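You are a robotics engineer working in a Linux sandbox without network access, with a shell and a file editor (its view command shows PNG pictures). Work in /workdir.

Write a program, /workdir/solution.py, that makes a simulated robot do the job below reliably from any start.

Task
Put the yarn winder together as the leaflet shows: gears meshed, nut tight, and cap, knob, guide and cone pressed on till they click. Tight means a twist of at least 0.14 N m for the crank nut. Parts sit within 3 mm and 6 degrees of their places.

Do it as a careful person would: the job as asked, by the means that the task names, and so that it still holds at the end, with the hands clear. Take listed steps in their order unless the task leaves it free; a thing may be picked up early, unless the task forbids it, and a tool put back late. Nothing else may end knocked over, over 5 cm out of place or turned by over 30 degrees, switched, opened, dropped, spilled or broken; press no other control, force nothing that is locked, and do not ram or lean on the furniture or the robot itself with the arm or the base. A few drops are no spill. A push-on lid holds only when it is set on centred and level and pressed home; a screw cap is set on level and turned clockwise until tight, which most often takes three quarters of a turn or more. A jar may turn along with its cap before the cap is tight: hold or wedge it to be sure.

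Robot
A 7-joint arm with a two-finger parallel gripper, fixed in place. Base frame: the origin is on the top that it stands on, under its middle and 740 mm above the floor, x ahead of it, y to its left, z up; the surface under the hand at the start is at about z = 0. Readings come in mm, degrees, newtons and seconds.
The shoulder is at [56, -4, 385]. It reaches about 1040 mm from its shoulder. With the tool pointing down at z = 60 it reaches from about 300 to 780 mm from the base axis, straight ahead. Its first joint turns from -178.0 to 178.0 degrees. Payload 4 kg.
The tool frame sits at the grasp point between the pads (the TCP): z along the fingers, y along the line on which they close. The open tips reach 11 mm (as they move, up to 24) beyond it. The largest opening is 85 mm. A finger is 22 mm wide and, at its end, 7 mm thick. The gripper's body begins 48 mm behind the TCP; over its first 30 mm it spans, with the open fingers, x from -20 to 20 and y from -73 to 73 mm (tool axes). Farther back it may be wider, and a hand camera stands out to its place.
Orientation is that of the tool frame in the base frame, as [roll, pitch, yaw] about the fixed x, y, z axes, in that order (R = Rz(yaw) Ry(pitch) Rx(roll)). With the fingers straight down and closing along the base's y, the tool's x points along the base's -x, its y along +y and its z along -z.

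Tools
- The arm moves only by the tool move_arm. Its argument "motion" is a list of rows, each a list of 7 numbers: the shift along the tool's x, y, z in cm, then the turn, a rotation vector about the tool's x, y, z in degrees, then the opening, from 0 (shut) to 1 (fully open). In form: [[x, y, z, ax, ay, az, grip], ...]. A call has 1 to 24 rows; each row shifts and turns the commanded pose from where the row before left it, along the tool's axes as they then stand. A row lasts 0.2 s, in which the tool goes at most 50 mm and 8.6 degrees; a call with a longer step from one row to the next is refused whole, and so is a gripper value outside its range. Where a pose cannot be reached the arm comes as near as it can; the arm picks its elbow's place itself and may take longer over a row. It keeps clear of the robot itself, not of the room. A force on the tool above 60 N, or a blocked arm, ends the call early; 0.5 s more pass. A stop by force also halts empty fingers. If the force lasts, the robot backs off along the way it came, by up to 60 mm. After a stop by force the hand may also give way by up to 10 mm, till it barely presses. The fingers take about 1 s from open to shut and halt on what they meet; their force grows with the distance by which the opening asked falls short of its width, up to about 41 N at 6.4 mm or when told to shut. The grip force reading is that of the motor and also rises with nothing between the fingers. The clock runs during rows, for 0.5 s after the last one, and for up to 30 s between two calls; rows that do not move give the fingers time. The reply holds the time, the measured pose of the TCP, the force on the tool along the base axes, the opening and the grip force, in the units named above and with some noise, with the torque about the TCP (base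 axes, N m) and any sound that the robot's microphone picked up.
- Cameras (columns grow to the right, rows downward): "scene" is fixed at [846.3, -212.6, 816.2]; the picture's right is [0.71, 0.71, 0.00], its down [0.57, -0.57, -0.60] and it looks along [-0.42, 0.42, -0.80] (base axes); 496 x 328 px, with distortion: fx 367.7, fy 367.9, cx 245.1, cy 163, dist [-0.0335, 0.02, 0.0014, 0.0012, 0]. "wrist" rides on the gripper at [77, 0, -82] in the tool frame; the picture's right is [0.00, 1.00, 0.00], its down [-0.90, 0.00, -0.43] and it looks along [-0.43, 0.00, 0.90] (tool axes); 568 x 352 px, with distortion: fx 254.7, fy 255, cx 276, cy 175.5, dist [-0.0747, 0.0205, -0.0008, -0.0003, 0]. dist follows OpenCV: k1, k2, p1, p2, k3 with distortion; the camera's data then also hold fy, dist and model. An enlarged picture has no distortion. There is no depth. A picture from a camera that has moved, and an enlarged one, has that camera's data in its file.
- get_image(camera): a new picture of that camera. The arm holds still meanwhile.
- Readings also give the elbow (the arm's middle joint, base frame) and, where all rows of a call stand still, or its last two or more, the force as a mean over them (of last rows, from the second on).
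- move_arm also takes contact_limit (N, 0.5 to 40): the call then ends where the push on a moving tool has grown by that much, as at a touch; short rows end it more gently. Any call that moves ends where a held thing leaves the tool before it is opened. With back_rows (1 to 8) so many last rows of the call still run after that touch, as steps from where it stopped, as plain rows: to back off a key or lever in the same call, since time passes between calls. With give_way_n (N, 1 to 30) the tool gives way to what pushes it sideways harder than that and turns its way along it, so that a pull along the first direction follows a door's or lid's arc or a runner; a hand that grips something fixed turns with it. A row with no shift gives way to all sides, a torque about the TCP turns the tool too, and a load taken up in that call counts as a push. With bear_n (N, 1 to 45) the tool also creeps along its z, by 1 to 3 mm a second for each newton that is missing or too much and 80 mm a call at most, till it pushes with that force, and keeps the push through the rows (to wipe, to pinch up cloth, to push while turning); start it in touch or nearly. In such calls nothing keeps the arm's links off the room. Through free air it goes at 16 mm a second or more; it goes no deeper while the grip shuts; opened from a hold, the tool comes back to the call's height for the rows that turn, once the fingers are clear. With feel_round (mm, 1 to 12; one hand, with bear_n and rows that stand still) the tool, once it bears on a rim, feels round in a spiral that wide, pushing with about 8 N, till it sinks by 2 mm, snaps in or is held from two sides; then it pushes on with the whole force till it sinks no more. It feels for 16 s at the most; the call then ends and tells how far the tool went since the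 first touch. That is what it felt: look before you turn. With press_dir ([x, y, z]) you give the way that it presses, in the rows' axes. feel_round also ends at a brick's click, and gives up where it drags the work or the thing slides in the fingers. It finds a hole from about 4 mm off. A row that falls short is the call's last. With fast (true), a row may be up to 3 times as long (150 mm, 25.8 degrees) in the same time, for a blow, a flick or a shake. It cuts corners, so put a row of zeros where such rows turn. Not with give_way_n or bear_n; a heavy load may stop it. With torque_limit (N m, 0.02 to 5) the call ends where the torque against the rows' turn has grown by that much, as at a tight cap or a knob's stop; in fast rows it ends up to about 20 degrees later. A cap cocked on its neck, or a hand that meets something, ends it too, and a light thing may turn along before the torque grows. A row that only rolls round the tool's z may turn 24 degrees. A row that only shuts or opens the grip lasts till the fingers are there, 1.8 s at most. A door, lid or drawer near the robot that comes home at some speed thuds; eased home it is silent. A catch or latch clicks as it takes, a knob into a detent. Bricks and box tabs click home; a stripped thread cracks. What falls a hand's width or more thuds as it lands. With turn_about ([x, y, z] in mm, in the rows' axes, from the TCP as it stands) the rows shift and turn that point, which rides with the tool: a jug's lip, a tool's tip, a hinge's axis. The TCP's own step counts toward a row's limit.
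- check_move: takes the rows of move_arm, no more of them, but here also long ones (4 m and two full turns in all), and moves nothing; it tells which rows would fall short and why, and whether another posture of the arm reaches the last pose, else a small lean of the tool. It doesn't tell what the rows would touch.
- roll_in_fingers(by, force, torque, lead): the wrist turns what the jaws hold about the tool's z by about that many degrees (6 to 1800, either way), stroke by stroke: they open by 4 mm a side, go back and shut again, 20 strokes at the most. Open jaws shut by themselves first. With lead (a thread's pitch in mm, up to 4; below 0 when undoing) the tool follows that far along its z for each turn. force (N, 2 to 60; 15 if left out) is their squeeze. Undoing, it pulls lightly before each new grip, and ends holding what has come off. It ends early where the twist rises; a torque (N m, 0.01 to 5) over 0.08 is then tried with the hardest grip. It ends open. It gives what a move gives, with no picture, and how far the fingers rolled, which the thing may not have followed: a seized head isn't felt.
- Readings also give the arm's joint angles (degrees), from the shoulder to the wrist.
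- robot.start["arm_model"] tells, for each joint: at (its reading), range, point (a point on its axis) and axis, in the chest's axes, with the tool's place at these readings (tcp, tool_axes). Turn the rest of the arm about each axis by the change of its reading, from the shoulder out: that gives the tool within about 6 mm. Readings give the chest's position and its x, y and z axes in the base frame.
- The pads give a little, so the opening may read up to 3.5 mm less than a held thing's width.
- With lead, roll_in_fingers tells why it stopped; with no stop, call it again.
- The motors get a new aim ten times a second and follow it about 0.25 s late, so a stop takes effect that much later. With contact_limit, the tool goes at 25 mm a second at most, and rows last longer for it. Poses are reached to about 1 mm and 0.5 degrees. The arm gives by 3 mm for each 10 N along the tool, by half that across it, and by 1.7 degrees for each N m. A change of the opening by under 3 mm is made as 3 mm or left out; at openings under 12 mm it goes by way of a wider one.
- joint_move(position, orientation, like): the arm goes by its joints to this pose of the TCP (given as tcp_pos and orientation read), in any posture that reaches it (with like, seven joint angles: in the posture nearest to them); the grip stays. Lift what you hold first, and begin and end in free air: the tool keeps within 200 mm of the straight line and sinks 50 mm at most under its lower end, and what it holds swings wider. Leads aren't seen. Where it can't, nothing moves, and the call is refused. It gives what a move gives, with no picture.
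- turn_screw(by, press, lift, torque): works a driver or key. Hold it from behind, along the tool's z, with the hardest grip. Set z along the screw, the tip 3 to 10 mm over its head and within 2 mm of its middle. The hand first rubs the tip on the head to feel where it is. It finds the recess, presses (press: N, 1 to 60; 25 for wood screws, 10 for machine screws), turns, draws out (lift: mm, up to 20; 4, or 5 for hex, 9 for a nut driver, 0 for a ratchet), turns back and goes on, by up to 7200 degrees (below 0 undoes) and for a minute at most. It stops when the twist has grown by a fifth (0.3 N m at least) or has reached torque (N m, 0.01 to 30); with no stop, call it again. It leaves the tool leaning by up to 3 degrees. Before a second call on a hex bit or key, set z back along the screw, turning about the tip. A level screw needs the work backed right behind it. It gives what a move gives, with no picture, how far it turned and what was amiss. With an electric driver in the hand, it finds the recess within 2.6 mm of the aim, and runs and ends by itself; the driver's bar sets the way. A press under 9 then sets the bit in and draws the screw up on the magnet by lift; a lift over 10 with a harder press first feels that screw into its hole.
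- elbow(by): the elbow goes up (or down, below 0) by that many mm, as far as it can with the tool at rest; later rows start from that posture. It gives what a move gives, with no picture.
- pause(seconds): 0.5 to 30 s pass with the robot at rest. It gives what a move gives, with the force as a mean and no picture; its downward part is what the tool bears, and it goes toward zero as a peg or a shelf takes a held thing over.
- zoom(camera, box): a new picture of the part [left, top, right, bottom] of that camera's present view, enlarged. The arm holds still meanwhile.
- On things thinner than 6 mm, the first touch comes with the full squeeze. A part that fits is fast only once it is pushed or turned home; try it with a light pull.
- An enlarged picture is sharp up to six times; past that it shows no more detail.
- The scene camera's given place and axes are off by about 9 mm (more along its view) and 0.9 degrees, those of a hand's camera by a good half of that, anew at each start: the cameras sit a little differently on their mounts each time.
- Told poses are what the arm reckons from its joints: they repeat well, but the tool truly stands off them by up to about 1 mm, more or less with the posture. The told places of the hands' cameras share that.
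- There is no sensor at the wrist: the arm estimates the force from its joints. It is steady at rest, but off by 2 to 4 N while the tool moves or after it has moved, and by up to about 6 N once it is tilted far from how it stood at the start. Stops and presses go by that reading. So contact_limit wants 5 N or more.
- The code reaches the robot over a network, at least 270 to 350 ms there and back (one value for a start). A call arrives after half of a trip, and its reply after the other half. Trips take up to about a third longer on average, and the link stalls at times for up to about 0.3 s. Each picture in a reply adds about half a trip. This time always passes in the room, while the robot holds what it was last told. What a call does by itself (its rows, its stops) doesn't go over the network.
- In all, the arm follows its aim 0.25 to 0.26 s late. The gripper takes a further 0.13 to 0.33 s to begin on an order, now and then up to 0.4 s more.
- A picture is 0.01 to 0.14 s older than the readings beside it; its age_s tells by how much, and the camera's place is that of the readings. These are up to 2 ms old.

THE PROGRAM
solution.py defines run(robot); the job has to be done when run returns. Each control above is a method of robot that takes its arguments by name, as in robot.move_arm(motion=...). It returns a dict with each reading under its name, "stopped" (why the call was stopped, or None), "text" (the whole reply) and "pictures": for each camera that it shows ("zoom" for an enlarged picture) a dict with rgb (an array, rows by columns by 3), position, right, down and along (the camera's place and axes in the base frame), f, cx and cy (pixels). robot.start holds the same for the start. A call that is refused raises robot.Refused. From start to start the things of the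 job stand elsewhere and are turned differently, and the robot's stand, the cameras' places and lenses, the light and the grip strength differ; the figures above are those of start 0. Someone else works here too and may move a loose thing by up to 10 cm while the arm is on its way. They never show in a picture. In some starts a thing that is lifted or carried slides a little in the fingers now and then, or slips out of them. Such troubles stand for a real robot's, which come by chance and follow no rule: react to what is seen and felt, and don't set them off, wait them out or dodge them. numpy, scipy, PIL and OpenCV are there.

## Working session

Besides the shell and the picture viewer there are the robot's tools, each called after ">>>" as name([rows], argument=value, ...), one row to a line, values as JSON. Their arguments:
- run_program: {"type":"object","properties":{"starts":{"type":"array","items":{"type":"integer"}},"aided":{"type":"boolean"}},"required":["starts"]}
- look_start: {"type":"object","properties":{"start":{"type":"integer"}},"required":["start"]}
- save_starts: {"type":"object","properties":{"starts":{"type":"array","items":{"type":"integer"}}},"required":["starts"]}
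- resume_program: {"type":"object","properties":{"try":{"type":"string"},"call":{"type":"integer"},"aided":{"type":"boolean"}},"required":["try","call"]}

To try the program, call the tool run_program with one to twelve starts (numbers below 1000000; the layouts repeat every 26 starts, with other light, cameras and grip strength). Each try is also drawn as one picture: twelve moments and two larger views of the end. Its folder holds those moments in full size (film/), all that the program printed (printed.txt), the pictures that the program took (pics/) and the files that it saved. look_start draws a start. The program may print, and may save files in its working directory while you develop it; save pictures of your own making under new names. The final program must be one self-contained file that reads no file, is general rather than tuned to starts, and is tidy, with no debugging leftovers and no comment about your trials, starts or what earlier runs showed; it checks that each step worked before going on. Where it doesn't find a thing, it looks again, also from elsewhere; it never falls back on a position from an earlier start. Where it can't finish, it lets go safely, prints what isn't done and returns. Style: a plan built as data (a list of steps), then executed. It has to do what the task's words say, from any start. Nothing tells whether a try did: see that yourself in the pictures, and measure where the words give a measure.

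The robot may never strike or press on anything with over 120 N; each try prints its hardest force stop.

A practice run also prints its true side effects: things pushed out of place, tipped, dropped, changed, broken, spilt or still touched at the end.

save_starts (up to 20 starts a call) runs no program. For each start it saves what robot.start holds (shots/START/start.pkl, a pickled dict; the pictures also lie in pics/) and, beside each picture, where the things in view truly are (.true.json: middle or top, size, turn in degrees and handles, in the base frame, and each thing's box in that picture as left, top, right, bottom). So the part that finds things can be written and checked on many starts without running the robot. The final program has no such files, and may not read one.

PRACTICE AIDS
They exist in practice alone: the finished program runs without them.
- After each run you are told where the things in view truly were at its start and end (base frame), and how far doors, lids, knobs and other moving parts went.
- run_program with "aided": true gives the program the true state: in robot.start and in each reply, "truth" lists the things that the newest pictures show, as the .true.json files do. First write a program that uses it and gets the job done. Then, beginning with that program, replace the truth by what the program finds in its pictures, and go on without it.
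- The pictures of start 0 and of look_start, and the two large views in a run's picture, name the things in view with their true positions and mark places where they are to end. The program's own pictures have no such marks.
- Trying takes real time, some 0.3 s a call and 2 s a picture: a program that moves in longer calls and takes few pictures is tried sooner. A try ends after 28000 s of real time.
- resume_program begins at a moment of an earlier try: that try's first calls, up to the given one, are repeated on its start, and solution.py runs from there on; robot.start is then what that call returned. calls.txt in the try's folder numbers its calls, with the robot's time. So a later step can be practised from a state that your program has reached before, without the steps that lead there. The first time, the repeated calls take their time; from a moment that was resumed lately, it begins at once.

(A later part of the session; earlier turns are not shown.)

```bash
cd /workdir && cat src/70_job.py; cat dev/wrap.py dev/resume.py dev/build.sh
```

```text
# ------------------------------------------------------------------------------------------ job

SPINS = np.arange(0, 360, 15)
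NUT_TWIST = 0.2
ATTEMPTS = 6


@dataclass(frozen=True, eq=False)
class Seat:
    """Where a part ends on its host, and how far above that it meets its post.

    `most_slant` bounds the hand's slant from the part's axis; `wishes` prices the part's SPINS.
    """
    part: Thing
    host: Thing
    place: np.ndarray
    entry: float
    most_slant: float
    wishes: np.ndarray = field(default_factory=lambda: np.zeros(len(SPINS)))


class Job:
    """The steps of the job. Each checks its result and raises a Setback if that is amiss."""

    def __init__(self, robot):
        self.hand = Hand(robot)
        self.arm, self.camera, self.world = self.hand.arm, self.hand.camera, self.hand.world
        self.surveys = 0
        self.relayed = set()
        self.threaded = set()
        self.clicked = set()

    def survey(self):
        """Looks over the whole table from high up and finds the base."""
        arm, world = self.arm, self.world
        foot = SHOULDER * (1, 1, 0)
        out = (arm.pose[:3, 3] - foot) * (1, 1, 0)
        high = shifted(arm.pose, UP * max(0, 400 - arm.pose[2, 3]))
        arm.opening = 0.0
        arm.go(high, shifted(high, -unit(out) * max(0, length(out) - 430)))
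        spin, side = math.copysign(160, arm.joints[6]), math.copysign(1, out[1])
        views = []
        for bearing in side * (np.array([50, 0, -50]) + (0, 20, -20)[self.surveys % 3]):
            lookout = frame(foot + turn(0, 0, bearing) @ (370, 0, 500), turn(0, 0, bearing + spin) @ DOWN)
            self.hand.swing(joints_for(lookout)[0])
            views.append(self.camera.wide())
        self.surveys += 1
        world.views += views
        self.camera.balance(views)
        find = max((world.recognise(view, BASE, point) for view in views for point in world.sightings(view, BASE)[:2]),
                   key=lambda find: find.score, default=Find())
        if find.score < 0.22:
            raise Setback('the base is nowhere to be seen')
        world.map_out(find.pose)

    def calibrate(self):
        """Measures the base from three sides, and with that how the camera truly sits on the hand."""
        world, measured = self.world, []
        for spin in np.array([110, 0, -110]) * math.copysign(1, self.arm.joints[6]):
            self.hand.look_at(world.middle(BASE), 270, lambda backs, joints: np.abs(joints[:, 6] - spin) + 60 * np.abs(backs[:, 2] - 0.85), BASE)
            world.views.append(self.camera.wide())
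            find = world.recognise(world.views[-1], BASE, world.middle(BASE))
            if find.score > BASE.sure / 2:
                views = [self.camera.close(carry(find.pose, (x, 0, 25)), 75) for x in (-80, 45)]
                find = fit(BASE, find.pose, views, (10, 10, 10, 1, 1, 3), reaches=(3, 2, 1, 0.6, 0.6))
                if find.score > BASE.sure:
                    measured.append((views[0], find.pose))
        if len(measured) < 3:
            raise Setback('the base could not be measured from all sides')
        world.map_out(self.camera.calibrate(measured, LANDMARKS))

    def find_parts(self):
        self.world.glance()
        for thing in LOOSE:
            if thing is not BLOCK:
                self.hand.seek(thing)

    def clear_base(self):
        """Sets aside every part that lies on the base or against it."""
        world = self.world
        for part in LOOSE:
            if part.grip and part in world.poses and part not in world.fixed:
                feet = carry(inverse(world.poses[BASE]) @ world.poses[part], part.shape.cloud) * (1, 1, 0)
                if PLATE.distance(feet).min() < 8:
                    self.hand.inspect(part)
                    if not self.hand.set_aside(part):
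                        raise Setback(f'the {part.name} cannot be taken off the base')

    def home(self, seat):
        return self.world.poses[seat.host] @ seat.place

    def choose_transfer(self, seat):
        """Plans how to bring the part to its seat; first moves it, or what hems it in, if that helps."""
        hand, world, part = self.hand, self.world, seat.part
        targets = np.array([spun(self.home(seat), spin) for spin in SPINS])
        for attempt in range(4):
            hand.inspect(part)
            pose, room = world.poses[part], world.room(part)
            holds = picks(part, pose, side_holds(part, seat.most_slant), room, self.arm.joints, 300)
            plan = transfer(part, pose, holds, targets, seat.wishes, room)
            if plan and (plan.cost < 80 or part in self.relayed):
                return plan
            if hand.set_aside(part):
                self.relayed.add(part)
            elif plan:
                return plan
            elif attempt:
                neighbour = world.nearest_part(part)
                if neighbour:
                    hand.inspect(neighbour)
                    hand.set_aside(neighbour)
        raise Setback(f'there is no way to take the {part.name}')

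    def height(self, seat):
        """How far the load is above its seat."""
        return self.hand.load_pose[2, 3] - self.home(seat)[2, 3]

    def thread(self, seat, target):
        """Lowers the load on to its post, feeling for the hole if need be. Gives the force read in free air."""
        hand, arm = self.hand, self.arm
        hand.hover(target, seat.entry + HOVER)
        arm.go(shifted(target, UP * (seat.entry + 4)) @ hand.load.hold)
        arm.settle(shifted(target, UP * (seat.entry + 4)) @ hand.load.hold)
        idle = arm.force
        arm.feel(shifted(target, -UP * 1.5) @ hand.load.hold, 8)
        hand.check_way(False)
        if self.height(seat) > seat.entry - 4:
            arm.follow([], rest=3, bear_n=10, feel_round=4, press_dir=(-arm.pose[2, :3]).tolist())
            hand.check_way(False)
        if self.height(seat) > seat.entry - 4:
            raise Setback(f'the {seat.part.name} does not go on to its post')
        self.threaded.add(seat.part)
        return idle

    def rest(self, seat, idle):
        """A nut only has to rest on its thread."""

    def mesh(self, seat, idle):
        """Turns a gear to and fro under a light push until its teeth drop between those of its neighbour."""
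        arm = self.arm
        for angle in (8, -16, 20, -24, 28, -32):
            if self.height(seat) < 1.5:
                return
            arm.follow(line(arm.pose, spun(arm.pose, angle), swing=2), rest=3, bear_n=6)
            self.hand.check_way(False)
            arm.feel(shifted(arm.pose, -UP * (self.height(seat) + 1.5)), 8)

    def press(self, seat, idle):
        """Presses harder and harder until the part clicks."""
        for force in (14, 20, 26, 32, 38):
            if self.arm.clicks:
                break
            self.arm.bear(force, idle)
        if self.arm.clicks:
            self.clicked.add(seat.part)

    def height_seen(self, seat):
        """How far above its seat the camera shows the part on its post; None if it is not there."""
        world, home = self.world, self.home(seat)
        pose = spun(home, heading(home[:3, :3].T @ world.poses[seat.part][:3, 0]))
        view = self.camera.close(carry(pose, seat.part.shape.middle), 1.25 * seat.part.shape.radius + 12)
        find = max((fit(seat.part, shifted(pose, UP * rise), [view], (0.5, 0.5, 4, 0.5, 0.5, 4), world.solids(seat.part))
                    for rise in np.arange(0, seat.entry, 6)), key=lambda find: find.support)
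        return find.pose[2, 3] - home[2, 3] if find.score > seat.part.sure / 2 else None

    def mount(self, seat, fasten):
        hand, world, part = self.hand, self.world, seat.part
        self.clear_base()
        if seat.host is not BASE:
            hand.look_anew(seat.host, world.middle(seat.host), NEAR)
            world.resettle(seat.host)
        plan = self.choose_transfer(seat)
        hand.take(plan)
        self.arm.clicks = 0
        idle = self.thread(seat, plan.target)
        fasten(self, seat, idle)
        felt = self.height(seat)
        hand.let_go(idle)
        seen = self.height_seen(seat)
        if seen is None or min(seen, felt) > 2:
            raise Setback(f'the {part.name} is not home')
        world.fixed.add(part)

    def tighten(self):
        """Screws the nut down until its twist is reached."""
        hand, arm, world = self.hand, self.arm, self.world
        width = NUT.grip.width
        poses = np.array([frame(UP * (6 + fingertip(width)), turn(0, 0, spin) @ DOWN) for spin in SPINS])
        room = world.room(NUT)
        costs = sum(crowding(world.poses[NUT] @ poses @ spun(frame(), back), width + PLAY, room) for back in (-120, -80, -40))
        costs = costs + 0.2 * np.abs(joints_for(world.poses[NUT] @ poses)[:, 6] - 60)
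        holds = picks(NUT, world.poses[NUT], Holds(width, poses, costs), room, arm.joints, 1)
        if not len(holds.poses):
            raise Setback('the nut cannot be reached from above')
        hand.approach(NUT, width, holds.poses[0])
        upright = arm.pose
        for _ in range(6):
            arm.call('roll_in_fingers', by=720, force=30, torque=NUT_TWIST, lead=1.0)
            arm.opening = arm.gap
            if 'twist' in arm.text:
                break
            arm.settle(shifted(upright, UP * (arm.pose[2, 3] - upright[2, 3])))
        is_tight = 'twist' in arm.text
        hand.withdraw()
        seen = self.height_seen(NUT_HOME)
        if not is_tight or seen is None or seen > 2:
            raise Setback('the nut is not tight')
        world.poses[NUT] = self.home(NUT_HOME)

    def stand_clear(self):
        arm = self.arm
        if self.hand.load:
            self.hand.park_load()
        arm.go(shifted(arm.pose, UP * max(0, 260 - arm.pose[2, 3])))

    def attempt(self, step):
        """Does the step, again and again if it meets setbacks. Tells whether it is done."""
        for _ in range(ATTEMPTS):
            try:
                if self.hand.load:
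                    self.hand.park_load()
                step.action(self, *step.arguments)
                return True
            except Setback as setback:
                print(f'{step.title}: {setback}')
        return False


@dataclass(frozen=True)
class Step:
    title: str
    action: callable
    arguments: tuple = ()


def mounting(title, fasten, *seat):
    return Step(title, Job.mount, (Seat(*seat), fasten))


def raised(pose, height):
    return pose @ frame(UP * height)


NUT_HOME = Seat(NUT, BASE, raised(CRANK, 42.3), 13.7, 0)

PLAN = [
    Step('survey the table', Job.survey),
    Step('calibrate the camera', Job.calibrate),
    Step('find the parts', Job.find_parts),
    mounting('put on the small gear', Job.mesh, SMALL_GEAR, BASE, raised(SPINDLE, 18), 32, 0),
    mounting('mesh the idler gear', Job.mesh, IDLER, BASE, raised(AXLE, 18), 34.5, 0),
    mounting('mesh the crank gear', Job.mesh, CRANK_GEAR, BASE, raised(CRANK, 18), 38, 0, 0.2 * np.abs(wrapped(SPINS + 45))),
    mounting('put on the nut', Job.rest, NUT, BASE, raised(CRANK, 48.7), 7.3, 45),
    Step('tighten the nut', Job.tighten),
    mounting('press on the cap', Job.press, CAP, BASE, raised(AXLE, 43.2), 9.3, 45),
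    mounting('press on the knob', Job.press, KNOB, CRANK_GEAR, CRANK_PIN, 16, 72),
    mounting('press in the guide', Job.press, GUIDE, BASE, raised(SOCKET, 16.7), 19.3, 80, np.where(SPINS % 180, 40, SPINS / 30)),
    mounting('press on the cone', Job.press, CONE, BASE, raised(SPINDLE, 58), 14, 90),
]


def run(robot):
    job = Job(robot)
    for done, step in enumerate(PLAN):
        if not job.attempt(step):
            print('Not done:', ', '.join(step.title for step in PLAN[done:]))
            break
    job.attempt(Step('stand clear', Job.stand_clear))


# ---- dev wrapper: logging only
import pickle, time, traceback
np.set_printoptions(suppress=True, linewidth=200, precision=1)
_S = dict(t=0.0, n=0, truth={}, calls=[], fits=[], cpu=time.process_time())
_KNOWN = ('time_s', 'tcp_pos', 'orientation', 'force:', 'torque', 'finger_gap', 'grip_force', 'joint angles', 'elbow', 'joints allow', 'chest', 'mean')
def _log(*a):
    print(f"[{_S['t']:6.1f} #{_S['n']}]", *a)
def _wrap(cls, name, before=None, after=None):
    old = getattr(cls, name)
    def new(self, *a, **k):
        if before: before(self, *a, **k)
        r = old(self, *a, **k)
        if after: after(self, r, *a, **k)
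        return r
    setattr(cls, name, new)
def _call(self, r, control, **k):
    _S['n'] += 1
    _S['t'] = r.get('time_s', _S['t'])
    for t in r.get('truth', None) or []: _S['truth'][t['name']] = t
    _S['calls'].append((control, k, {a: b for a, b in r.items()}))
    if control != 'zoom':
        extra = [l[:110] for l in r['text'].split('\n') if not l.startswith(_KNOWN)]
        opts = {a: b for a, b in k.items() if a not in ('motion', 'position', 'orientation', 'like', 'press_dir')}
        _log('   ', control[:5], len(k.get('motion', [])), opts or '', self.pose[:3, 3], f'tilt {angle_between(self.pose[:3, 2], -UP):.0f}', 'F', self.force, 'g', self.gap,
             self.joints.round().astype(int) if control[0] == 'j' else '', extra or '')
_wrap(Arm, 'call', after=_call)
_old_call = Arm.call
def _call2(self, control, **k):
    try: return _old_call(self, control, **k)
    except Setback as e:
        _S['calls'].append((control, k, str(e))); _log('REFUSED', e); raise
Arm.call = _call2
def _desc(thing, find):
    if find.pose is None: return 'none'
    m = carry(find.pose, thing.shape.middle); t = _S['truth'].get(thing.name)
    return f"s={find.score:.2f} sup={find.support:.0f} at {m} tilt {angle_between(find.pose[:3, 2], UP):.1f} " + (f"err {m - t['centre']} ttilt {t['tilt']}" if t else '')
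def _rec(self, r, view, thing, point):
    _log('recognise', thing.name, np.array(point), _desc(thing, r)); _S['fits'].append((view.n, thing.name, r.pose, r.score, view.camera.error))
_wrap(World, 'recognise', after=_rec)
def _mea(self, r, thing, pose, slack, axes=np.eye(3)):
    d = (carry(r.pose, thing.shape.middle) - carry(pose, thing.shape.middle)) @ axes
    _log('measure', thing.name, _desc(thing, r), 'moved', d.round(2).tolist(), turn_of(r.pose[:3, :3] @ pose[:3, :3].T) @ axes)
    _S['fits'].append((_S['n'], thing.name, r.pose, r.score, self.camera.error))
_wrap(World, 'measure', after=_mea)
_wrap(Camera, 'take', after=lambda s, v, c: setattr(v, 'n', _S['n']))
_wrap(Camera, 'calibrate', after=lambda s, r, m, k: _log('calib', s.error[:3, 3], turn_of(s.error[:3, :3]).round(2).tolist(), 'base', r[:3, 3], round(heading(r[:3, 0]), 2)))
_wrap(Hand, 'take', before=lambda s, p: _log('TAKE', p.part.name, f'cost {p.cost:.0f} width {p.width} tilts {angle_between((s.world.poses[p.part] @ p.hold)[:3, 2], -UP):.0f} {angle_between((p.target @ p.hold)[:3, 2], -UP):.0f} to', p.target[:3, 3], 'hold', p.hold[:3, 3]))
_wrap(Hand, 'inspect', before=lambda s, t: _log('inspect', t.name))
_wrap(Hand, 'look_anew', before=lambda s, t, p, d: _log('look for', t.name, p, d))
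_wrap(Hand, 'let_go', before=lambda s, i: _log('let go at', s.load_pose[:3, 3], 'in base', carry(inverse(s.world.poses[BASE]), s.load_pose[:3, 3])))
_wrap(Job, 'height_seen', after=lambda s, r, seat: _log('SEEN', seat.part.name, r))
_wrap(Job, 'thread', after=lambda s, r, seat, t: _log('threaded', round(s.height(seat), 1), 'off', (s.hand.load_pose - t)[:2, 3]))
_wrap(Job, 'attempt', before=lambda s, st: _log('=====', st.title, f"cpu {time.process_time() - _S['cpu']:.0f}"))
_BY = {t.name: t for t in (*LOOSE, BASE, LEAFLET)}
_S['ckpt'] = []
def _ckpt(job, step):
    w = job.world; nm = lambda c: [t.name for t in c]
    _S['ckpt'].append(dict(title=step.title, call=_S['n'], poses={t.name: p.copy() for t, p in w.poses.items()}, unknown=w.unknown.astype(np.float16), doubted=nm(w.doubted), fallen=nm(w.fallen), fixed=nm(w.fixed),
        last={t.name: p for t, p in w.last_known.items()}, error=job.camera.error, grey=job.camera.grey, opening=job.arm.opening,
        cam={k: getattr(job.camera, k) for k in ('place', 'lens', 'distortion', 'size')}, readings={k: v for k, v in _S.get('last', {}).items() if k != 'pictures'}))
_wrap(Job, 'attempt', before=_ckpt)
_LIMIT = 1100
def _guard(self, control, **k):
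    if _S['t'] - _S.setdefault('t_step', 0) > 330 or _S['t'] > _LIMIT: raise RuntimeError('dev time limit')
_wrap(Arm, 'call', before=_guard)
_wrap(Job, 'attempt', before=lambda s, st: _S.update(t_step=_S['t'] or _S['start'].get('time_s', 0)))
def _keep(self, r): _S['last'] = r
_wrap(Arm, 'note', before=_keep)
def _restore(robot, C):
    global PLAN
    def cam_init(self, arm):
        self.arm = arm; self.error = C['error']; self.grey = C['grey']; self.__dict__.update(C['cam'])
    Camera.__init__ = cam_init
    old_arm = Arm.__init__
    def arm_init(self, robot):
        self.robot = robot; self.clicks = 0; self.note(C['readings']); self.opening = C['opening']
    Arm.__init__ = arm_init
    def job_init(job, r, robot):
        w = job.world; w.poses = {_BY[n]: p for n, p in C['poses'].items()}; w.unknown = C['unknown'].astype(np.float32)
        for k in ('doubted', 'fallen', 'fixed'): setattr(w, k, {_BY[n] for n in C[k]})
        w.last_known = {_BY[n]: p for n, p in C['last'].items()}
    _wrap(Job, '__init__', after=job_init)
    PLAN = PLAN[[s.title for s in PLAN].index(C['title']):]
    _S['n'] = C['call']
_RESUME = None
_STOP = None
_run = run
def run(robot):
    _S['start'] = dict(robot.start)
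    global PLAN
    if _RESUME:
        import base64, zlib
        _restore(robot, pickle.loads(zlib.decompress(base64.b64decode(_RESUME))))
    if _STOP: PLAN = PLAN[:[_STOP in s.title for s in PLAN].index(True) + 1]
    try: _run(robot)
    except Exception: print(traceback.format_exc())
    _log('END', f"cpu {time.process_time() - _S['cpu']:.0f}")
    pickle.dump(_S, open('log.pkl', 'wb'))
# resume.py TRY 'title part' ['stop title part'] : builds solution.py that resumes there; prints the call number
import sys,pickle,zlib,base64,os
os.system('dev/build.sh')
s=open('solution.py').read()
if sys.argv[1]!='-':
    D=pickle.load(open(f'runs/{sys.argv[1]}/log.pkl','rb')); C=[c for c in D['ckpt'] if sys.argv[2] in c['title']][0]
    s=s.replace('_RESUME = None','_RESUME = '+repr(base64.b64encode(zlib.compress(pickle.dumps(C))).decode())); print(C['title'],'call',C['call'])
if len(sys.argv)>3: s=s.replace('_STOP = None',f'_STOP = {sys.argv[3]!r}')
open('solution.py','w').write(s)
#!/bin/sh
# build.sh [final]
cd /workdir; cat src/*.py > solution.py
[ "$1" = final ] || cat dev/wrap.py >> solution.py
python3 -m py_compile solution.py && python3 -c "import solution" && wc -l solution.py
```

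```bash
cd /workdir && cat src/30_vision.py
```

```text
# --------------------------------------------------------------------------------------- vision

@dataclass(frozen=True)
class Colour:
    """A wedge about grey in the plane of log(red / green) and log(blue / green).

    `shades` bounds the log of its brightness against that of the table near it; with `gloss`,
    its dark faces may mirror the table's blue.
    """
    hue: float
    least: float
    most: float
    width: float
    flare: float = 0.0
    shades: tuple = None
    gloss: float = 0.0


TABLE = Colour(136, 0.135, 0.48, 0.12)
BLUE = Colour(134, 0.43, 2.0, 0.2)
BLACK = Colour(-55, -0.145, 0.16, 0.15, shades=(-9, -0.15), gloss=0.4)
GREY = Colour(-55, -0.145, 0.08, 0.08)
WHITE = Colour(-55, -0.145, 0.06, 0.08, shades=(-0.45, 9))
CREAM = Colour(-60, -0.145, 0.22, 0.08, shades=(-0.45, 9))
RED = Colour(-3, 0.2, 3.0, 0.03, 0.25)
YELLOW = Colour(-79, 0.35, 3.0, 0.02, 0.18)
WOOD = Colour(-52, 0.14, 0.7, 0.03, 0.22)
GREY_FROM_TABLE = np.array([0.205, -0.195], np.float32)


def picture_pose(picture):
    axes = np.array([picture['right'], picture['down'], picture['along']], float).T
    return frame(picture['position'], Rotation.from_matrix(axes).as_matrix())


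def sample(image, pixels):
    """The image's values at an array of pixels that has two axes before the last."""
    pixels = np.clip(pixels, -9, 9999).astype(np.float32)
    return cv2.remap(image, pixels[..., 0], pixels[..., 1], cv2.INTER_LINEAR)


def outlines(corners, size, grow=0):
    """A mask of the convex hulls of some sets of pixels."""
    mask = np.zeros(size, np.uint8)
    for pixels in corners:
        hull = cv2.convexHull(np.round(np.clip(pixels, -9999, 9999) * 8).astype(np.int32))
        cv2.fillConvexPoly(mask, hull, 1, shift=3)
    return (cv2.dilate(mask, np.ones((2 * grow + 1,) * 2)) if grow else mask) > 0


class View:
    """One undistorted picture of the hand camera."""

    def __init__(self, picture, camera, gap):
        self.camera, self.told = camera, picture_pose(picture)
        self.tool = self.told @ inverse(camera.place)
        self.hand = [solid.moved(self.tool) for solid in fingers(gap)]
        self.focal, self.centre = picture['f'], np.array([picture['cx'], picture['cy']])
        self.size = picture['rgb'].shape[:2]
        self.logs = np.log(cv2.GaussianBlur(np.asarray(picture['rgb'], np.float32), (0, 0), 0.8) + 8)
        self.chroma = self.logs[..., ::2] - self.logs[..., 1:2]

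    @property
    def eye(self):
        return self.told @ self.camera.error

    def project(self, points):
        local = carry(inverse(self.eye), points)
        return local[..., :2] / np.maximum(local[..., 2:], 1e-3) * self.focal + self.centre

    def shows(self, points, blockers=(), border=3):
        """Which points lie in the picture with neither the hand nor a blocker in front."""
        pixels, eye = self.project(points), self.eye[:3, 3]
        seen = ((pixels >= border) & (pixels < np.array(self.size[::-1]) - 1 - border)).all(-1)
        for solid in (*self.hand, *blockers):
            seen[seen] = ~solid.hides(points[seen], eye)
        return seen

    def grain(self, point):
        """How many mm a pixel spans at the point."""
        return carry(inverse(self.eye), point)[2] / self.focal

    def at_height(self, pixel, height):
        ray = self.eye[:3, :3] @ (*(pixel - self.centre) / self.focal, 1)
        return self.eye[:3, 3] + ray * (height - self.eye[2, 3]) / ray[2]

    def cover(self, solids, grow=0):
        return outlines([self.project(solid.corners) for solid in solids], self.size, grow)

    def shade(self):
        """The log of each pixel's brightness against that of the table near it."""
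        light, table = self.logs.mean(2), self.likeness(TABLE) + 1e-4
        sums = cv2.GaussianBlur(cv2.resize(np.dstack([light * table, table]), (48, 30), interpolation=cv2.INTER_AREA),
                                (0, 0), self.focal / 100)
        return light - cv2.resize(sums[..., 0] / sums[..., 1], self.size[::-1])

    def likeness(self, colour):
        """For each pixel, from 0 to 1, how surely it has the colour."""
        axes = turn(0, 0, colour.hue)[:2, :2].astype(np.float32)
        along, across = cv2.split(cv2.transform(self.chroma - self.camera.grey, axes.T))
        least = colour.least + (colour.gloss * np.clip(self.shade + 0.5, -0.6, 0) if colour.gloss else 0)
        inside = np.minimum(np.minimum(along - least, colour.most - along),
                            colour.width + colour.flare * along - np.abs(across))
        if colour.shades:
            inside = np.minimum(inside, 0.2 * np.minimum(self.shade - colour.shades[0], colour.shades[1] - self.shade))
        return np.clip(0.5 + inside / 0.04, 0, 1)


class Camera:
    """The hand camera, with the error of its told place and the tint in which it shows grey."""

    def __init__(self, arm):
        picture = arm.robot.start['pictures']['wrist']
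        self.arm = arm
        self.place = inverse(arm.pose) @ picture_pose(picture)
        self.error = frame()
        self.grey = None
        self.lens = np.array([[picture['f'], 0, picture['cx']], [0, picture['f'], picture['cy']], [0, 0, 1]])
        self.distortion = np.array(picture.get('dist', np.zeros(5)), float)
        self.size = np.array(picture['rgb'].shape[1::-1])

    def take(self, corners):
        reply = self.arm.call('zoom', camera='wrist', box=[int(round(c)) for c in corners])
        return View(reply['pictures']['zoom'], self, self.arm.gap)

    def wide(self):
        return self.take([0, 0, *self.size])

    def close(self, point, radius):
        """An enlarged picture of a ball about the point."""
        local = carry(inverse(self.arm.pose @ self.place @ self.error), point)
        local[2] = max(local[2], 0.5 * length(local))
        pixel = cv2.projectPoints(local[None], np.zeros(3), np.zeros(3), self.lens, self.distortion)[0][0, 0]
        half = self.size * np.clip(self.lens[0, 0] * radius * length(local) / local[2] ** 2 / self.size[1], 1 / 12, 0.5)
        pixel = np.clip(pixel, half, self.size - half)
        return self.take([*pixel - half, *pixel + half])

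    def balance(self, views):
        """Learns the tint of grey from the table, the bluest large thing in the views."""
        chroma = np.vstack([view.chroma[view.logs.mean(2) > 3.8] for view in views])
        blueness = chroma[:, 1] - chroma[:, 0]
        self.grey = np.median(chroma[blueness > np.percentile(blueness, 97) - 0.15], 0) + GREY_FROM_TABLE

    def calibrate(self, measured, marks):
        """Fits the error so that all views agree on a thing that stands on the table, and gives its pose.

        `measured` lists each view with the pose that it shows; `marks` are points of the thing.
        """
        seen = [(view, view.project(carry(pose, marks)), view.grain(pose[:3, 3])) for view, pose in measured]
        guess = frame(measured[0][1][:3, 3] * (1, 1, 0), turn(0, 0, heading(measured[0][1][:3, 0])))
        slack = np.array([5, 5, 6, 0.6, 0.6, 0.6, 30, 30, 0.5, 0.1, 0.1, 5])

        def misfit(errors):
            self.error = frame(errors[:3], turn(*errors[3:6]))
            points = carry(guess @ frame(errors[6:9], turn(*errors[9:])), marks)
            return np.r_[errors / slack, np.ravel([(view.project(points) - pixels) * grain / 0.4 for view, pixels, grain in seen])]

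        errors = optimize.least_squares(misfit, np.zeros(12)).x
        if np.sqrt(np.mean(misfit(errors) ** 2)) > 2.5:
            self.error = frame()
            raise Setback('the views of the base disagree')
        return guess @ frame(errors[6:9], turn(*errors[9:]))


@dataclass
class Find:
    """A fitted pose, the share of its edges that were found, and their number beyond chance."""
    pose: np.ndarray = None
    score: float = 0.0
    support: float = -math.inf


def find_edges(view, like, shape, pose, reach, blockers):
    """Seeks the shape's edges within `reach` mm of where the pose puts them.

    Gives for each edge point in view its place, the direction of the search, the offset found
    and a weight, and also what share of the points was in view.
    """
    eye = view.eye[:3, 3]
    points, tangents, outward = shape.edges(carry(inverse(pose), eye))
    points = carry(pose, points)
    seen = view.shows(points, blockers)
    points, tangents, outward = points[seen], tangents[seen] @ pose[:3, :3].T, outward[seen] @ pose[:3, :3].T
    if len(points) < 4:
        return np.zeros((0, 3)), np.zeros((0, 3)), np.zeros(0), np.zeros(0), 0.0
    across = unit(np.cross(points - eye, tangents))
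    across[(across * outward).sum(1) < 0] *= -1
    grain = view.grain(points.mean(0))
    reach = max(reach, 2 * grain)
    count = math.ceil(2 * reach / grain) + 6
    offsets = np.arange(-count, count + 1) * grain / 2
    pixels = view.project(points)
    strides = view.project(points + across) - pixels
    lines = pixels[:, None] + strides[:, None] * offsets[:, None]
    aside = unit(strides[:, None, ::-1] * (1, -1))
    profiles = np.mean([sample(view.logs, lines + aside * k) for k in (-1.5, 0, 1.5)], 0)
    slope = np.linalg.norm(profiles[:, 6:-4] - profiles[:, 4:-6], axis=2)
    before, peak, after = slope[:, :-2], slope[:, 1:-1], slope[:, 2:]
    colours = sample(like, lines)
    inner, outer = colours[:, :-12], colours[:, 12:]
    fitting = np.where(outward.any(1)[:, None], (0.15 + 0.85 * inner) * (1 - 0.35 * outer), 0.7)
    weights = np.clip((peak - 0.015) / 0.07, 0, 1) * fitting * (peak >= after) * (peak > before)
    offsets = offsets[6:-6]
    best = np.arange(len(points)), (weights * np.exp(-(offsets / reach) ** 2)).argmax(1)
    bend = np.minimum(before[best] - 2 * peak[best] + after[best], -1e-9)
    found = offsets[best[1]] + np.clip((before[best] - after[best]) / bend, -1, 1) * grain / 4
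    return points, across, found, weights[best], seen.mean()


def fit(thing, pose, views, slack, blockers=(), axes=np.eye(3), reaches=(4, 2, 1, 0.6)):
    """Moves the pose until the thing's edges lie on those in the views.

    `slack` says how far it may be off along and about `axes`.
    """
    likes = [view.likeness(thing.colour) for view in views]
    stiffness, total = 1 / np.square(slack), np.zeros(6)
    for reach in reaches:
        pivot = carry(pose, thing.shape.middle)
        rows, offsets, weights, grains, shares = [], [], [], [], []
        for view, like in zip(views, likes):
            points, across, found, weight, share = find_edges(view, like, thing.shape, pose, reach, blockers)
            rows.append(np.c_[across @ axes, np.radians(np.cross(points - pivot, across) @ axes)])
            offsets.append(found)
            weights.append(weight)
            grains.append(np.full(len(found), view.grain(pivot)))
            shares.append(share)
        rows, offsets, weights, grains = map(np.concatenate, (rows, offsets, weights, grains))
        if len(rows) < 8:
            return Find(pose)
        noise, step = np.maximum(0.25, 0.7 * grains), np.zeros(6)
        for spread in np.linspace(reach, reach / 4, 8):
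            trust = weights / (1 + ((offsets - rows @ step) / np.maximum(spread, noise)) ** 2) ** 2 / (2 * noise) ** 2
            step = np.linalg.solve(rows.T @ (rows * trust[:, None]) + np.diag(stiffness),
                                   rows.T @ (offsets * trust) - stiffness * total)
        total += step
        pose = frame(pivot + axes @ step[:3], turn(*axes @ step[3:])) @ shifted(pose, -pivot)
    agreement = weights * np.exp(-((offsets - rows @ step) / (2 * noise)) ** 2)
    return Find(pose, agreement.mean() * min(1.0, 2 * max(shares)), (agreement - 0.22).sum())


def match_silhouettes(view, evidence, shape, poses):
    """Slides each pose, at its height, to where its silhouette takes in the most evidence.

    The poses share the place of their middle. Gives them best first, each with its mean evidence.
    """
    cells = 64
    middle = carry(poses[0], shape.middle)
    scale = shape.radius / 16 / view.grain(middle)
    corner = view.project(middle) - scale * cells / 2
    patch = sample(cv2.GaussianBlur(evidence, (0, 0), scale / 2.5),
                   corner + scale * np.dstack(np.meshgrid(*[np.arange(cells)] * 2)))
    corners = [(view.project(solid.corners @ poses[:, :3, :3].transpose(0, 2, 1) + poses[:, None, :3, 3]) - corner) / scale
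               for solid in shape.bulk]
    stamps = np.array([outlines(pixels, (cells, cells)) for pixels in zip(*corners)], np.float32)
    sums = fft.irfft2(fft.rfft2(patch) * fft.rfft2(stamps).conj())
    sums = np.roll(sums, (14, 14), (1, 2))[:, :29, :29].reshape(len(poses), -1)
    matches = []
    for i in np.argsort(-sums.max(1))[:200]:
        down, right = np.array(divmod(sums[i].argmax(), 29)) - 14
        was = carry(poses[i], shape.middle)
        now = view.at_height(view.project(was) + scale * np.array([right, down]), was[2])
        matches.append((shifted(poses[i], now - was), sums[i].max() / stamps[i].sum()))
    return matches
```

```bash
cd /workdir && cat src/40_world.py
```

```text
# --------------------------------------------------------------------------------------- things

@dataclass(frozen=True, eq=False)
class Grip:
    """The round stretch of a part that the pads may close on, and its length if it can be held by its ends."""
    width: float
    low: float
    high: float
    ends: float = 0.0
    axis: np.ndarray = field(default_factory=frame)


@dataclass(frozen=True, eq=False)
class Rest:
    """A way to lie: the tilts of the thing's axis, and how many headings and rolls tell it apart."""
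    tilts: tuple = (0,)
    headings: int = 1
    rolls: int = 1
    floor: float = 0.0
    slack: tuple = (10, 10, 0.5, 0.3, 0.3, 10)


@dataclass(frozen=True, eq=False)
class Thing:
    """Its first rest is the one that it comes in. `settle` decides what its outline leaves open.

    `face` points to the side from which it is best seen; a fit has to score `sure` to count.
    """
    name: str
    shape: Shape
    colour: Colour
    rests: tuple = ()
    grip: Grip = None
    settle: callable = None
    face: tuple = (0, 0, 0)
    sure: float = 0.3

    def laid(self, axes, floor=0.0):
        """The pose with these axes that has its middle over the origin and its foot on `floor`."""
        middle = axes @ self.shape.middle
        return frame((-middle[0], -middle[1], floor - (self.shape.cloud @ axes[2]).min()), axes)

    @functools.cache
    def resting(self, rest):
        axis = self.grip.axis[:3, :3] if self.grip else np.eye(3)
        return np.array([self.laid(pointing(yaw, tilt) @ turn(0, 0, roll) @ axis.T, rest.floor)
                         for tilt in rest.tilts for yaw in np.arange(0, 360, 360 / rest.headings)
                         for roll in np.arange(0, 360, 360 / rest.rolls)])


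def find_spin(marks, view, pose, blockers):
    """The pose, turned about its z so that the marks lie where the view shows bare metal."""
    poses = [spun(pose, angle) for angle in range(0, 360, 2)]
    points = np.array([carry(turned, marks) for turned in poses])
    metal = sample(cv2.GaussianBlur(view.likeness(GREY), (0, 0), 1.5 / view.grain(pose[:3, 3])), view.project(points))
    return poses[(metal * view.shows(points.reshape(-1, 3), blockers).reshape(metal.shape)).sum(1).argmax()]


def find_pin(view, pose, blockers):
    """The crank gear's pose, turned so that its pin is where the view shows it."""
    pose = find_spin(carry(CRANK_PIN, np.outer((4, 8, 12, 16), UP)), view, pose, blockers)
    found = fit(PIN, pose @ CRANK_PIN, [view], (2, 2, 0.5, 0.2, 0.2, 1), blockers, reaches=(2, 1, 0.6))
    return spun(pose, heading(carry(inverse(pose), found.pose[:3, 3])))


def find_bore(view, pose, blockers):
    """The knob's pose, end for end if need be: its groove is nearer to the end with the bore."""
    rim = circle(48)
    rim = rim[rim @ unit(carry(inverse(pose), view.eye[:3, 3]) * (1, 1, 0)) > 0.7] * 8.45
    heights = np.arange(10, 30.1, 0.2)
    light = sample(view.logs.mean(2), view.project(carry(pose, rim + UP * heights[:, None, None]))).mean(1)
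    groove = heights[(ndimage.median_filter(light, 21) - light).argmax()]
    return pose if groove < 20 else pose @ frame(UP * 40, turn(180, 0, 0))


def find_hub(view, pose, blockers):
    """The cone's pose, rolled about its barrel so that its slanting hub is where the view shows it."""
    poses = [spun(pose @ BARREL, angle) @ inverse(BARREL) for angle in range(0, 360, 12)]
    flange = [CONE_SHAPE.solids[0].moved(pose), *blockers]
    return max(poses, key=lambda rolled: fit(HUB, rolled, [view], (1,) * 6, flange, reaches=(1.2,)).support)


def toppled(*tilts, rolls=1):
    return Rest(tilts, 24, rolls, slack=TOPPLED_SLACK)


TOPPLED_SLACK = (10, 10, 6, 10, 10, 10)
UPRIGHT, UPSIDE_DOWN, PROPPED = Rest(), Rest((180,)), Rest((15,), 8, floor=2, slack=TOPPLED_SLACK)

BASE = Thing('base', BASE_SHAPE, CREAM, (Rest(headings=72, slack=(10, 10, 8, 0.5, 0.5, 10)),))
LEAFLET = Thing('leaflet', LEAFLET_SHAPE, WHITE)
BLOCK = Thing('peg block', BLOCK_SHAPE, WOOD, (Rest(headings=48),), sure=0.45)
PIN = Thing('crank pin', PIN_SHAPE, GREY)
HUB = Thing('hub of the cone', Shape(CONE_SHAPE.forms[1:], CONE_SHAPE.solids[3:]), WHITE)
SMALL_GEAR = Thing('small gear', SMALL_GEAR_SHAPE, WHITE, (UPRIGHT, toppled(105)), Grip(19, 18, 40))
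IDLER = Thing('idler gear', IDLER_SHAPE, YELLOW, (UPRIGHT, PROPPED), Grip(19, 12.5, 24))
CRANK_GEAR = Thing('crank gear', CRANK_GEAR_SHAPE, RED, (UPRIGHT, PROPPED), Grip(21.6, 12.5, 24), find_pin)
NUT = Thing('crank nut', NUT_SHAPE, BLACK, (UPRIGHT, toppled(90)), Grip(26, 2.5, 15))
CAP = Thing('axle cap', CAP_SHAPE, BLUE, (UPRIGHT, toppled(90), UPSIDE_DOWN), Grip(18, 2.2, 13), sure=0.4)
KNOB = Thing('crank knob', KNOB_SHAPE, WOOD, (Rest((90,), 36), UPRIGHT), Grip(17, 10, 37, ends=40), find_bore, sure=0.45)
GUIDE = Thing('yarn guide', GUIDE_SHAPE, BLACK, (Rest(floor=4, slack=(10, 10, 0.5, 1, 1, 10)), toppled(90)),
              Grip(16, 23, 49), functools.partial(find_spin, EYELET))
CONE = Thing('winding cone', CONE_SHAPE, WHITE, (toppled(107, 92, 77, rolls=4),),
             Grip(33, 8, 80, axis=BARREL), find_hub, face=(0, 0, -1), sure=0.38)
LOOSE = (BLOCK, CONE, CRANK_GEAR, IDLER, SMALL_GEAR, GUIDE, NUT, KNOB, CAP)


# ---------------------------------------------------------------------------------------- world

CORNER, EXTENT = np.array([-400.0, -1120.0]), np.array([1680, 2240])
COARSE, FINE = 8, 2
BARE, TALL = -99.0, 900.0


def grid(cell, corner=CORNER, extent=EXTENT):
    """The middles of the cells of a grid on the table, as an array of points by x and y."""
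    xs, ys = (start + np.arange(cell / 2, size, cell) for start, size in zip(corner, extent))
    return np.stack(np.broadcast_arrays(xs[:, None], ys, 0.0), -1)


class Room:
    """The height of everything that is in the hand's way, over each spot of the table."""

    def __init__(self, unknown, clouds):
        self.heights = np.kron(unknown, np.ones((COARSE // FINE,) * 2, np.float32))
        for cloud in clouds:
            np.maximum.at(self.heights, self.cells(cloud), cloud[:, 2])
        self.grown = {}

    def cells(self, points):
        return tuple(np.clip(((points[..., i] - CORNER[i]) / FINE).astype(int), 0, self.heights.shape[i] - 1)
                     for i in (0, 1))

    def clears(self, poses, cloud, aside, above):
        """For each pose, whether the cloud keeps these distances beside and above everything."""
        if aside not in self.grown:
            cells = round(aside / FINE)
            square = cv2.dilate(self.heights, np.ones((2 * (cells // 2) + 1,) * 2, np.uint8))
            cross = cv2.getStructuringElement(cv2.MORPH_CROSS, (3, 3))
            self.grown[aside] = np.maximum(cv2.dilate(square, cross, iterations=cells - cells // 2), 0)
        points = np.float32(cloud) @ np.float32(poses[:, :3, :3].transpose(0, 2, 1)) + np.float32(poses[:, None, :3, 3])
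        return (points[..., 2] > self.grown[aside][self.cells(points)] + above).all(1)

    def space(self, points):
        """How far each point on the table is from the nearest thing."""
        taken = cv2.dilate(self.heights, np.ones((3, 3), np.uint8)) > 0
        return cv2.distanceTransform(np.uint8(~taken), cv2.DIST_L2, 5)[self.cells(points)] * FINE


class World:
    """What the pictures have shown: where the known things are, and how tall the rest may be."""

    def __init__(self, camera):
        self.camera = camera
        self.poses = {}
        self.doubted = set(LOOSE)
        self.fallen = set()
        self.decoys = []
        self.views = []
        self.last_known = {}
        self.fixed = {BASE, LEAFLET}
        self.ground = grid(COARSE)
        self.unknown = np.full(self.ground.shape[:2], TALL, np.float32)

    def solids(self, *without):
        return [solid.moved(pose) for thing, pose in self.poses.items() if thing not in without
                for solid in thing.shape.solids]

    def middle(self, thing):
        return carry(self.poses[thing], thing.shape.middle)

    def room(self, *without):
        out = self.ground - SHOULDER
        radius, ahead = np.hypot(out[..., 0], out[..., 1]), out[..., 0] > 0.25 * np.abs(out[..., 1])
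        unknown = np.where(radius < np.where(ahead, 490, 230), np.minimum(self.unknown, 300), self.unknown)
        unknown[STAND.solids[0].distance(self.ground) < 12] = BARE
        if LEAFLET in self.poses:
            unknown[LEAFLET_SHAPE.solids[1].moved(self.poses[LEAFLET]).distance(self.ground) < 14] = BARE
        return Room(unknown, [STAND.cloud] + [carry(pose, thing.shape.cloud) for thing, pose in self.poses.items()
                                              if thing not in without])

    def carve(self, view):
        """Lowers the unknown to the lines of sight that end on the table or on a known thing."""
        free = cv2.morphologyEx(np.uint8(view.likeness(TABLE) > 0.5), cv2.MORPH_CLOSE, np.ones((3, 3), np.uint8))
        count, labels, stats, _ = cv2.connectedComponentsWithStats(free)
        free = (labels > 0) & (stats[labels, cv2.CC_STAT_AREA] > 1500)
        free = (free | view.cover(self.solids(LEAFLET, *self.doubted), 4)) & ~view.cover(view.hand, 3)
        for level in range(0, 450, 15):
            higher = self.unknown > level
            columns, rows = np.round(np.clip(view.project(self.ground[higher] + UP * level), -1, 9999)).astype(int).T
            seen = (columns >= 0) & (rows >= 0) & (columns < view.size[1]) & (rows < view.size[0])
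            seen[seen] = free[rows[seen], columns[seen]]
            self.unknown[higher] = np.where(seen, level or BARE, self.unknown[higher])

    def map_out(self, base):
        """Starts afresh from this pose of the base and the views taken so far."""
        self.poses = {BASE: frame(base[:3, 3] * (1, 1, 0), turn(0, 0, heading(base[:3, 0])))}
        self.unknown[:] = TALL
        for view in self.views:
            self.carve(view)
        self.place_leaflet()

    def place_leaflet(self):
        """Finds the leaflet by its lower edge: a line of its length that faces the base, with table in front."""
        along = np.arange(-200, 201, 10)
        marks = [(x, y, -1) for x in along for y in (10, 26)] + [(x, y, 1) for x in along for y in (-10, -22)]
        marks = np.array(marks + [(x, y, 3) for x in (-238, -224, 224, 238) for y in (-10, 0, 10)], float)
        bare = np.float32(self.unknown < 0) * 2 - 1
        best = 0.45
        for yaw in range(-24, 25, 2):
            axes = spun(self.poses[BASE], yaw)[:3, :3]
            feet = carry(self.poses[BASE], grid(6, (-150, 50), (300, 300)).reshape(-1, 3))
            cells = (feet[:, None, :2] + marks[:, :2] @ axes[:2, :2].T - CORNER) / COARSE - 0.5
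            scores = sample(bare, cells[..., ::-1]) @ marks[:, 2] / np.abs(marks[:, 2]).sum()
            if scores.max() > best:
                best, self.poses[LEAFLET] = scores.max(), frame(feet[scores.argmax()] * (1, 1, 0), axes)

    def evidence(self, view, thing):
        """For each pixel: 1 where it may show the thing, below 0 where it shows something else."""
        like = view.likeness(thing.colour)
        evidence = like - (1 - like) * (0.3 + 0.7 * view.likeness(TABLE))
        alike = [other for other in self.poses if other not in (thing, *self.doubted)
                 and (other is LEAFLET or other.colour is thing.colour or {other.colour, thing.colour} == {CREAM, WHITE})]
        others = [solid.moved(self.poses[other]) for other in alike for solid in other.shape.solids]
        evidence[view.cover(view.hand + others, 2)] = -0.1
        return evidence

    def sightings(self, view, thing):
        """Places where the view shows a patch of the thing's colour and size on the table."""
        bulk = thing.shape.bulk[0].moved(thing.resting(thing.rests[0])[0])
        size = np.sqrt(np.sort(bulk.half)[1:].prod())
        centre = self.poses.get(BASE, frame(view.eye[:3, 3]))[:2, 3]
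        points = grid(max(2.5, size / 4), centre - 620, (1240, 1240)) + UP * bulk.pose[2, 3]
        pixels, spread = view.project(points), size / max(2.5, size / 4)
        like = sample(np.maximum(self.evidence(view, thing), 0), pixels)
        table = cv2.GaussianBlur(sample(view.likeness(TABLE), pixels), (0, 0), 1.6 * spread)
        near, round_about = (cv2.GaussianBlur(like, (0, 0), k * spread) for k in (0.55, 1.6))
        promise = (near - round_about) * np.minimum(table * 4, 1)
        peaks = (promise > 0.15) & (promise == ndimage.maximum_filter(promise, int(3 * spread)))
        return list(points[peaks][np.argsort(-promise[peaks])])

    def floor_under(self, view, thing, point):
        """The height of the surface that a fallen thing lies on, if the view shows it at the point."""
        tops = [0.0]
        for other in (self.fixed | {BLOCK}) & set(self.poses) - {LEAFLET}:
            bulk = other.shape.bulk[0].moved(self.poses[other])
            top = bulk.corners[:, 2].max()
            if bulk.distance(view.at_height(view.project(point), top + 10) - UP * 11) < 0:
                tops.append(top)
        return max(tops) if thing in self.fallen else 0.0

    def guesses(self, view, thing, point):
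        """Poses, each with its slack, that may explain the thing's colour near the point."""
        if thing in self.poses and length(self.middle(thing) - point) < 25:
            yield self.poses[thing], (3, 3, 0.5, 1, 1, 3) if self.poses[thing][2, 2] > 0.99 else TOPPLED_SLACK
        if thing is GUIDE and BLOCK in self.poses:
            yield from ((self.poses[BLOCK] @ hole, thing.rests[0].slack) for hole in BLOCK_HOLES)
        evidence = self.evidence(view, thing)
        for rest in thing.rests if thing in self.fallen else thing.rests[:1]:
            poses = thing.resting(rest).copy()
            poses[:, 2, 3] += self.floor_under(view, thing, point)
            poses[:, :2, 3] += view.at_height(view.project(point), carry(poses[0], thing.shape.middle)[2])[:2]
            tried, matches = [], match_silhouettes(view, evidence, thing.shape, poses)
            for pose, fill in matches:
                axis = (pose @ thing.grip.axis)[:3, 2] if thing.grip else pose[:3, 0]
                is_new = all(angle_between(axis, other) > 12 for other in tried)
                if is_new and len(tried) < 6 and fill > max(0.1, 0.7 * matches[0][1]):
                    tried.append(axis)
                    yield pose, rest.slack

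    def recognise(self, view, thing, point):
        """The find that best explains what the view shows near the point."""
        blockers = self.solids(thing, *self.doubted)

        def best_fit(guesses):
            reaches = np.geomspace(max(2.0, thing.shape.radius / 10), 0.6, 5)
            return max(((fit(thing, pose, [view], slack, blockers, reaches=reaches), slack) for pose, slack in guesses),
                       key=lambda pair: pair[0].support, default=(Find(), None))

        best, slack = best_fit(self.guesses(view, thing, point))
        if 0 < best.score < thing.sure + 0.15 and thing.shape.radius < 45:
            best, _ = best_fit((shifted(best.pose, step), slack) for step in [0 * UP, *circle(6) * 3.5, *circle(9) * 7.5])
        if thing.settle and best.score > thing.sure / 2:
            best = fit(thing, thing.settle(view, best.pose, blockers), [view], slack, blockers, reaches=(2, 1, 0.6))
        return best

    def portrait(self, thing, point):
        return self.camera.close(point, 1.25 * thing.shape.radius + 12)

    def examine(self, thing, point):
        """Takes a close picture at the point and tells whether the thing is there; notes its pose."""
        find = self.recognise(self.portrait(thing, point), thing, point)
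        if find.score > thing.sure:
            self.poses[thing], self.last_known[thing] = find.pose, carry(find.pose, thing.shape.middle)
            self.doubted.discard(thing)
        else:
            self.decoys.append((thing, point))
        return find.score > thing.sure

    def measure(self, thing, pose, slack, axes=np.eye(3)):
        """Takes a close picture of the thing, which is near this pose, and fits it."""
        view = self.portrait(thing, carry(pose, thing.shape.middle))
        return fit(thing, pose, [view], slack, self.solids(thing, *self.doubted), axes)

    def resettle(self, thing):
        """Sees how a thing that sits on its post is turned by now."""
        self.poses[thing] = thing.settle(self.portrait(thing, self.middle(thing)), self.poses[thing], self.solids(thing))

    def lose(self, thing, pose):
        """Notes that the thing has fallen somewhere near the pose."""
        self.doubted.add(thing)
        self.fallen.add(thing)
        self.last_known[thing] = pose[:3, 3] * (1, 1, 0)

    def promising(self, thing, points):
        """The points, with those last at which the thing was sought in vain."""
        return sorted(points, key=lambda point: sum(sought is thing and length(point - decoy) < 25
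                                                    for sought, decoy in self.decoys))

    def leads(self, thing):
        """Places about which to look for the thing, the likeliest first."""
        if thing in self.last_known:
            yield from [self.last_known[thing]] * 2
        else:
            seen = [self.sightings(view, thing)[:2] for view in self.views]
            yield from self.promising(thing, [point for points in itertools.zip_longest(*seen)
                                              for point in points if point is not None])[:3]
        yield from self.middle(BASE) + np.vstack([np.zeros(3), circle(8) * 300])

    def nearest_part(self, part):
        """The loose part that lies closest to this one, if any is within a finger's reach."""
        cloud = carry(self.poses[part], part.shape.cloud)
        gaps = {other: min(solid.moved(self.poses[other]).distance(cloud).min() for solid in other.shape.solids)
                for other in self.poses if other.grip and other not in (part, *self.fixed)}
        return min((other for other in gaps if gaps[other] < 60), key=gaps.get, default=None)

    def has_left(self, view, thing):
        """Whether the view shows bare table where the thing was."""
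        bulk = thing.shape.bulk[0]
        points = carry(self.poses[thing] @ bulk.pose, circle(8) * bulk.half * 0.5)
        points = points[view.shows(points, self.solids(thing), 8)]
        bare = view.likeness(TABLE) - view.likeness(thing.colour)
        return len(points) > 4 and np.median(sample(bare, view.project(points)[None])) > 0.5

    def glance(self):
        """Takes a wide picture, notices what has moved, and seeks all that is in doubt."""
        view = self.camera.wide()
        self.doubted |= {thing for thing in self.poses if thing not in self.fixed and self.has_left(view, thing)}
        for thing in LOOSE:
            if thing in self.doubted:
                points = self.sightings(view, thing)
                if thing is GUIDE and BLOCK in self.poses:
                    points[:0] = [carry(self.poses[BLOCK] @ hole, thing.shape.middle) for hole in BLOCK_HOLES]
                points = [point for point in points if view.shows(point[None], border=12)[0]
                          and angle_between(view.eye[:3, 3] - point, UP) < 55]
                any(self.examine(thing, point) for point in self.promising(thing, points)[:2])
        self.carve(view)
```

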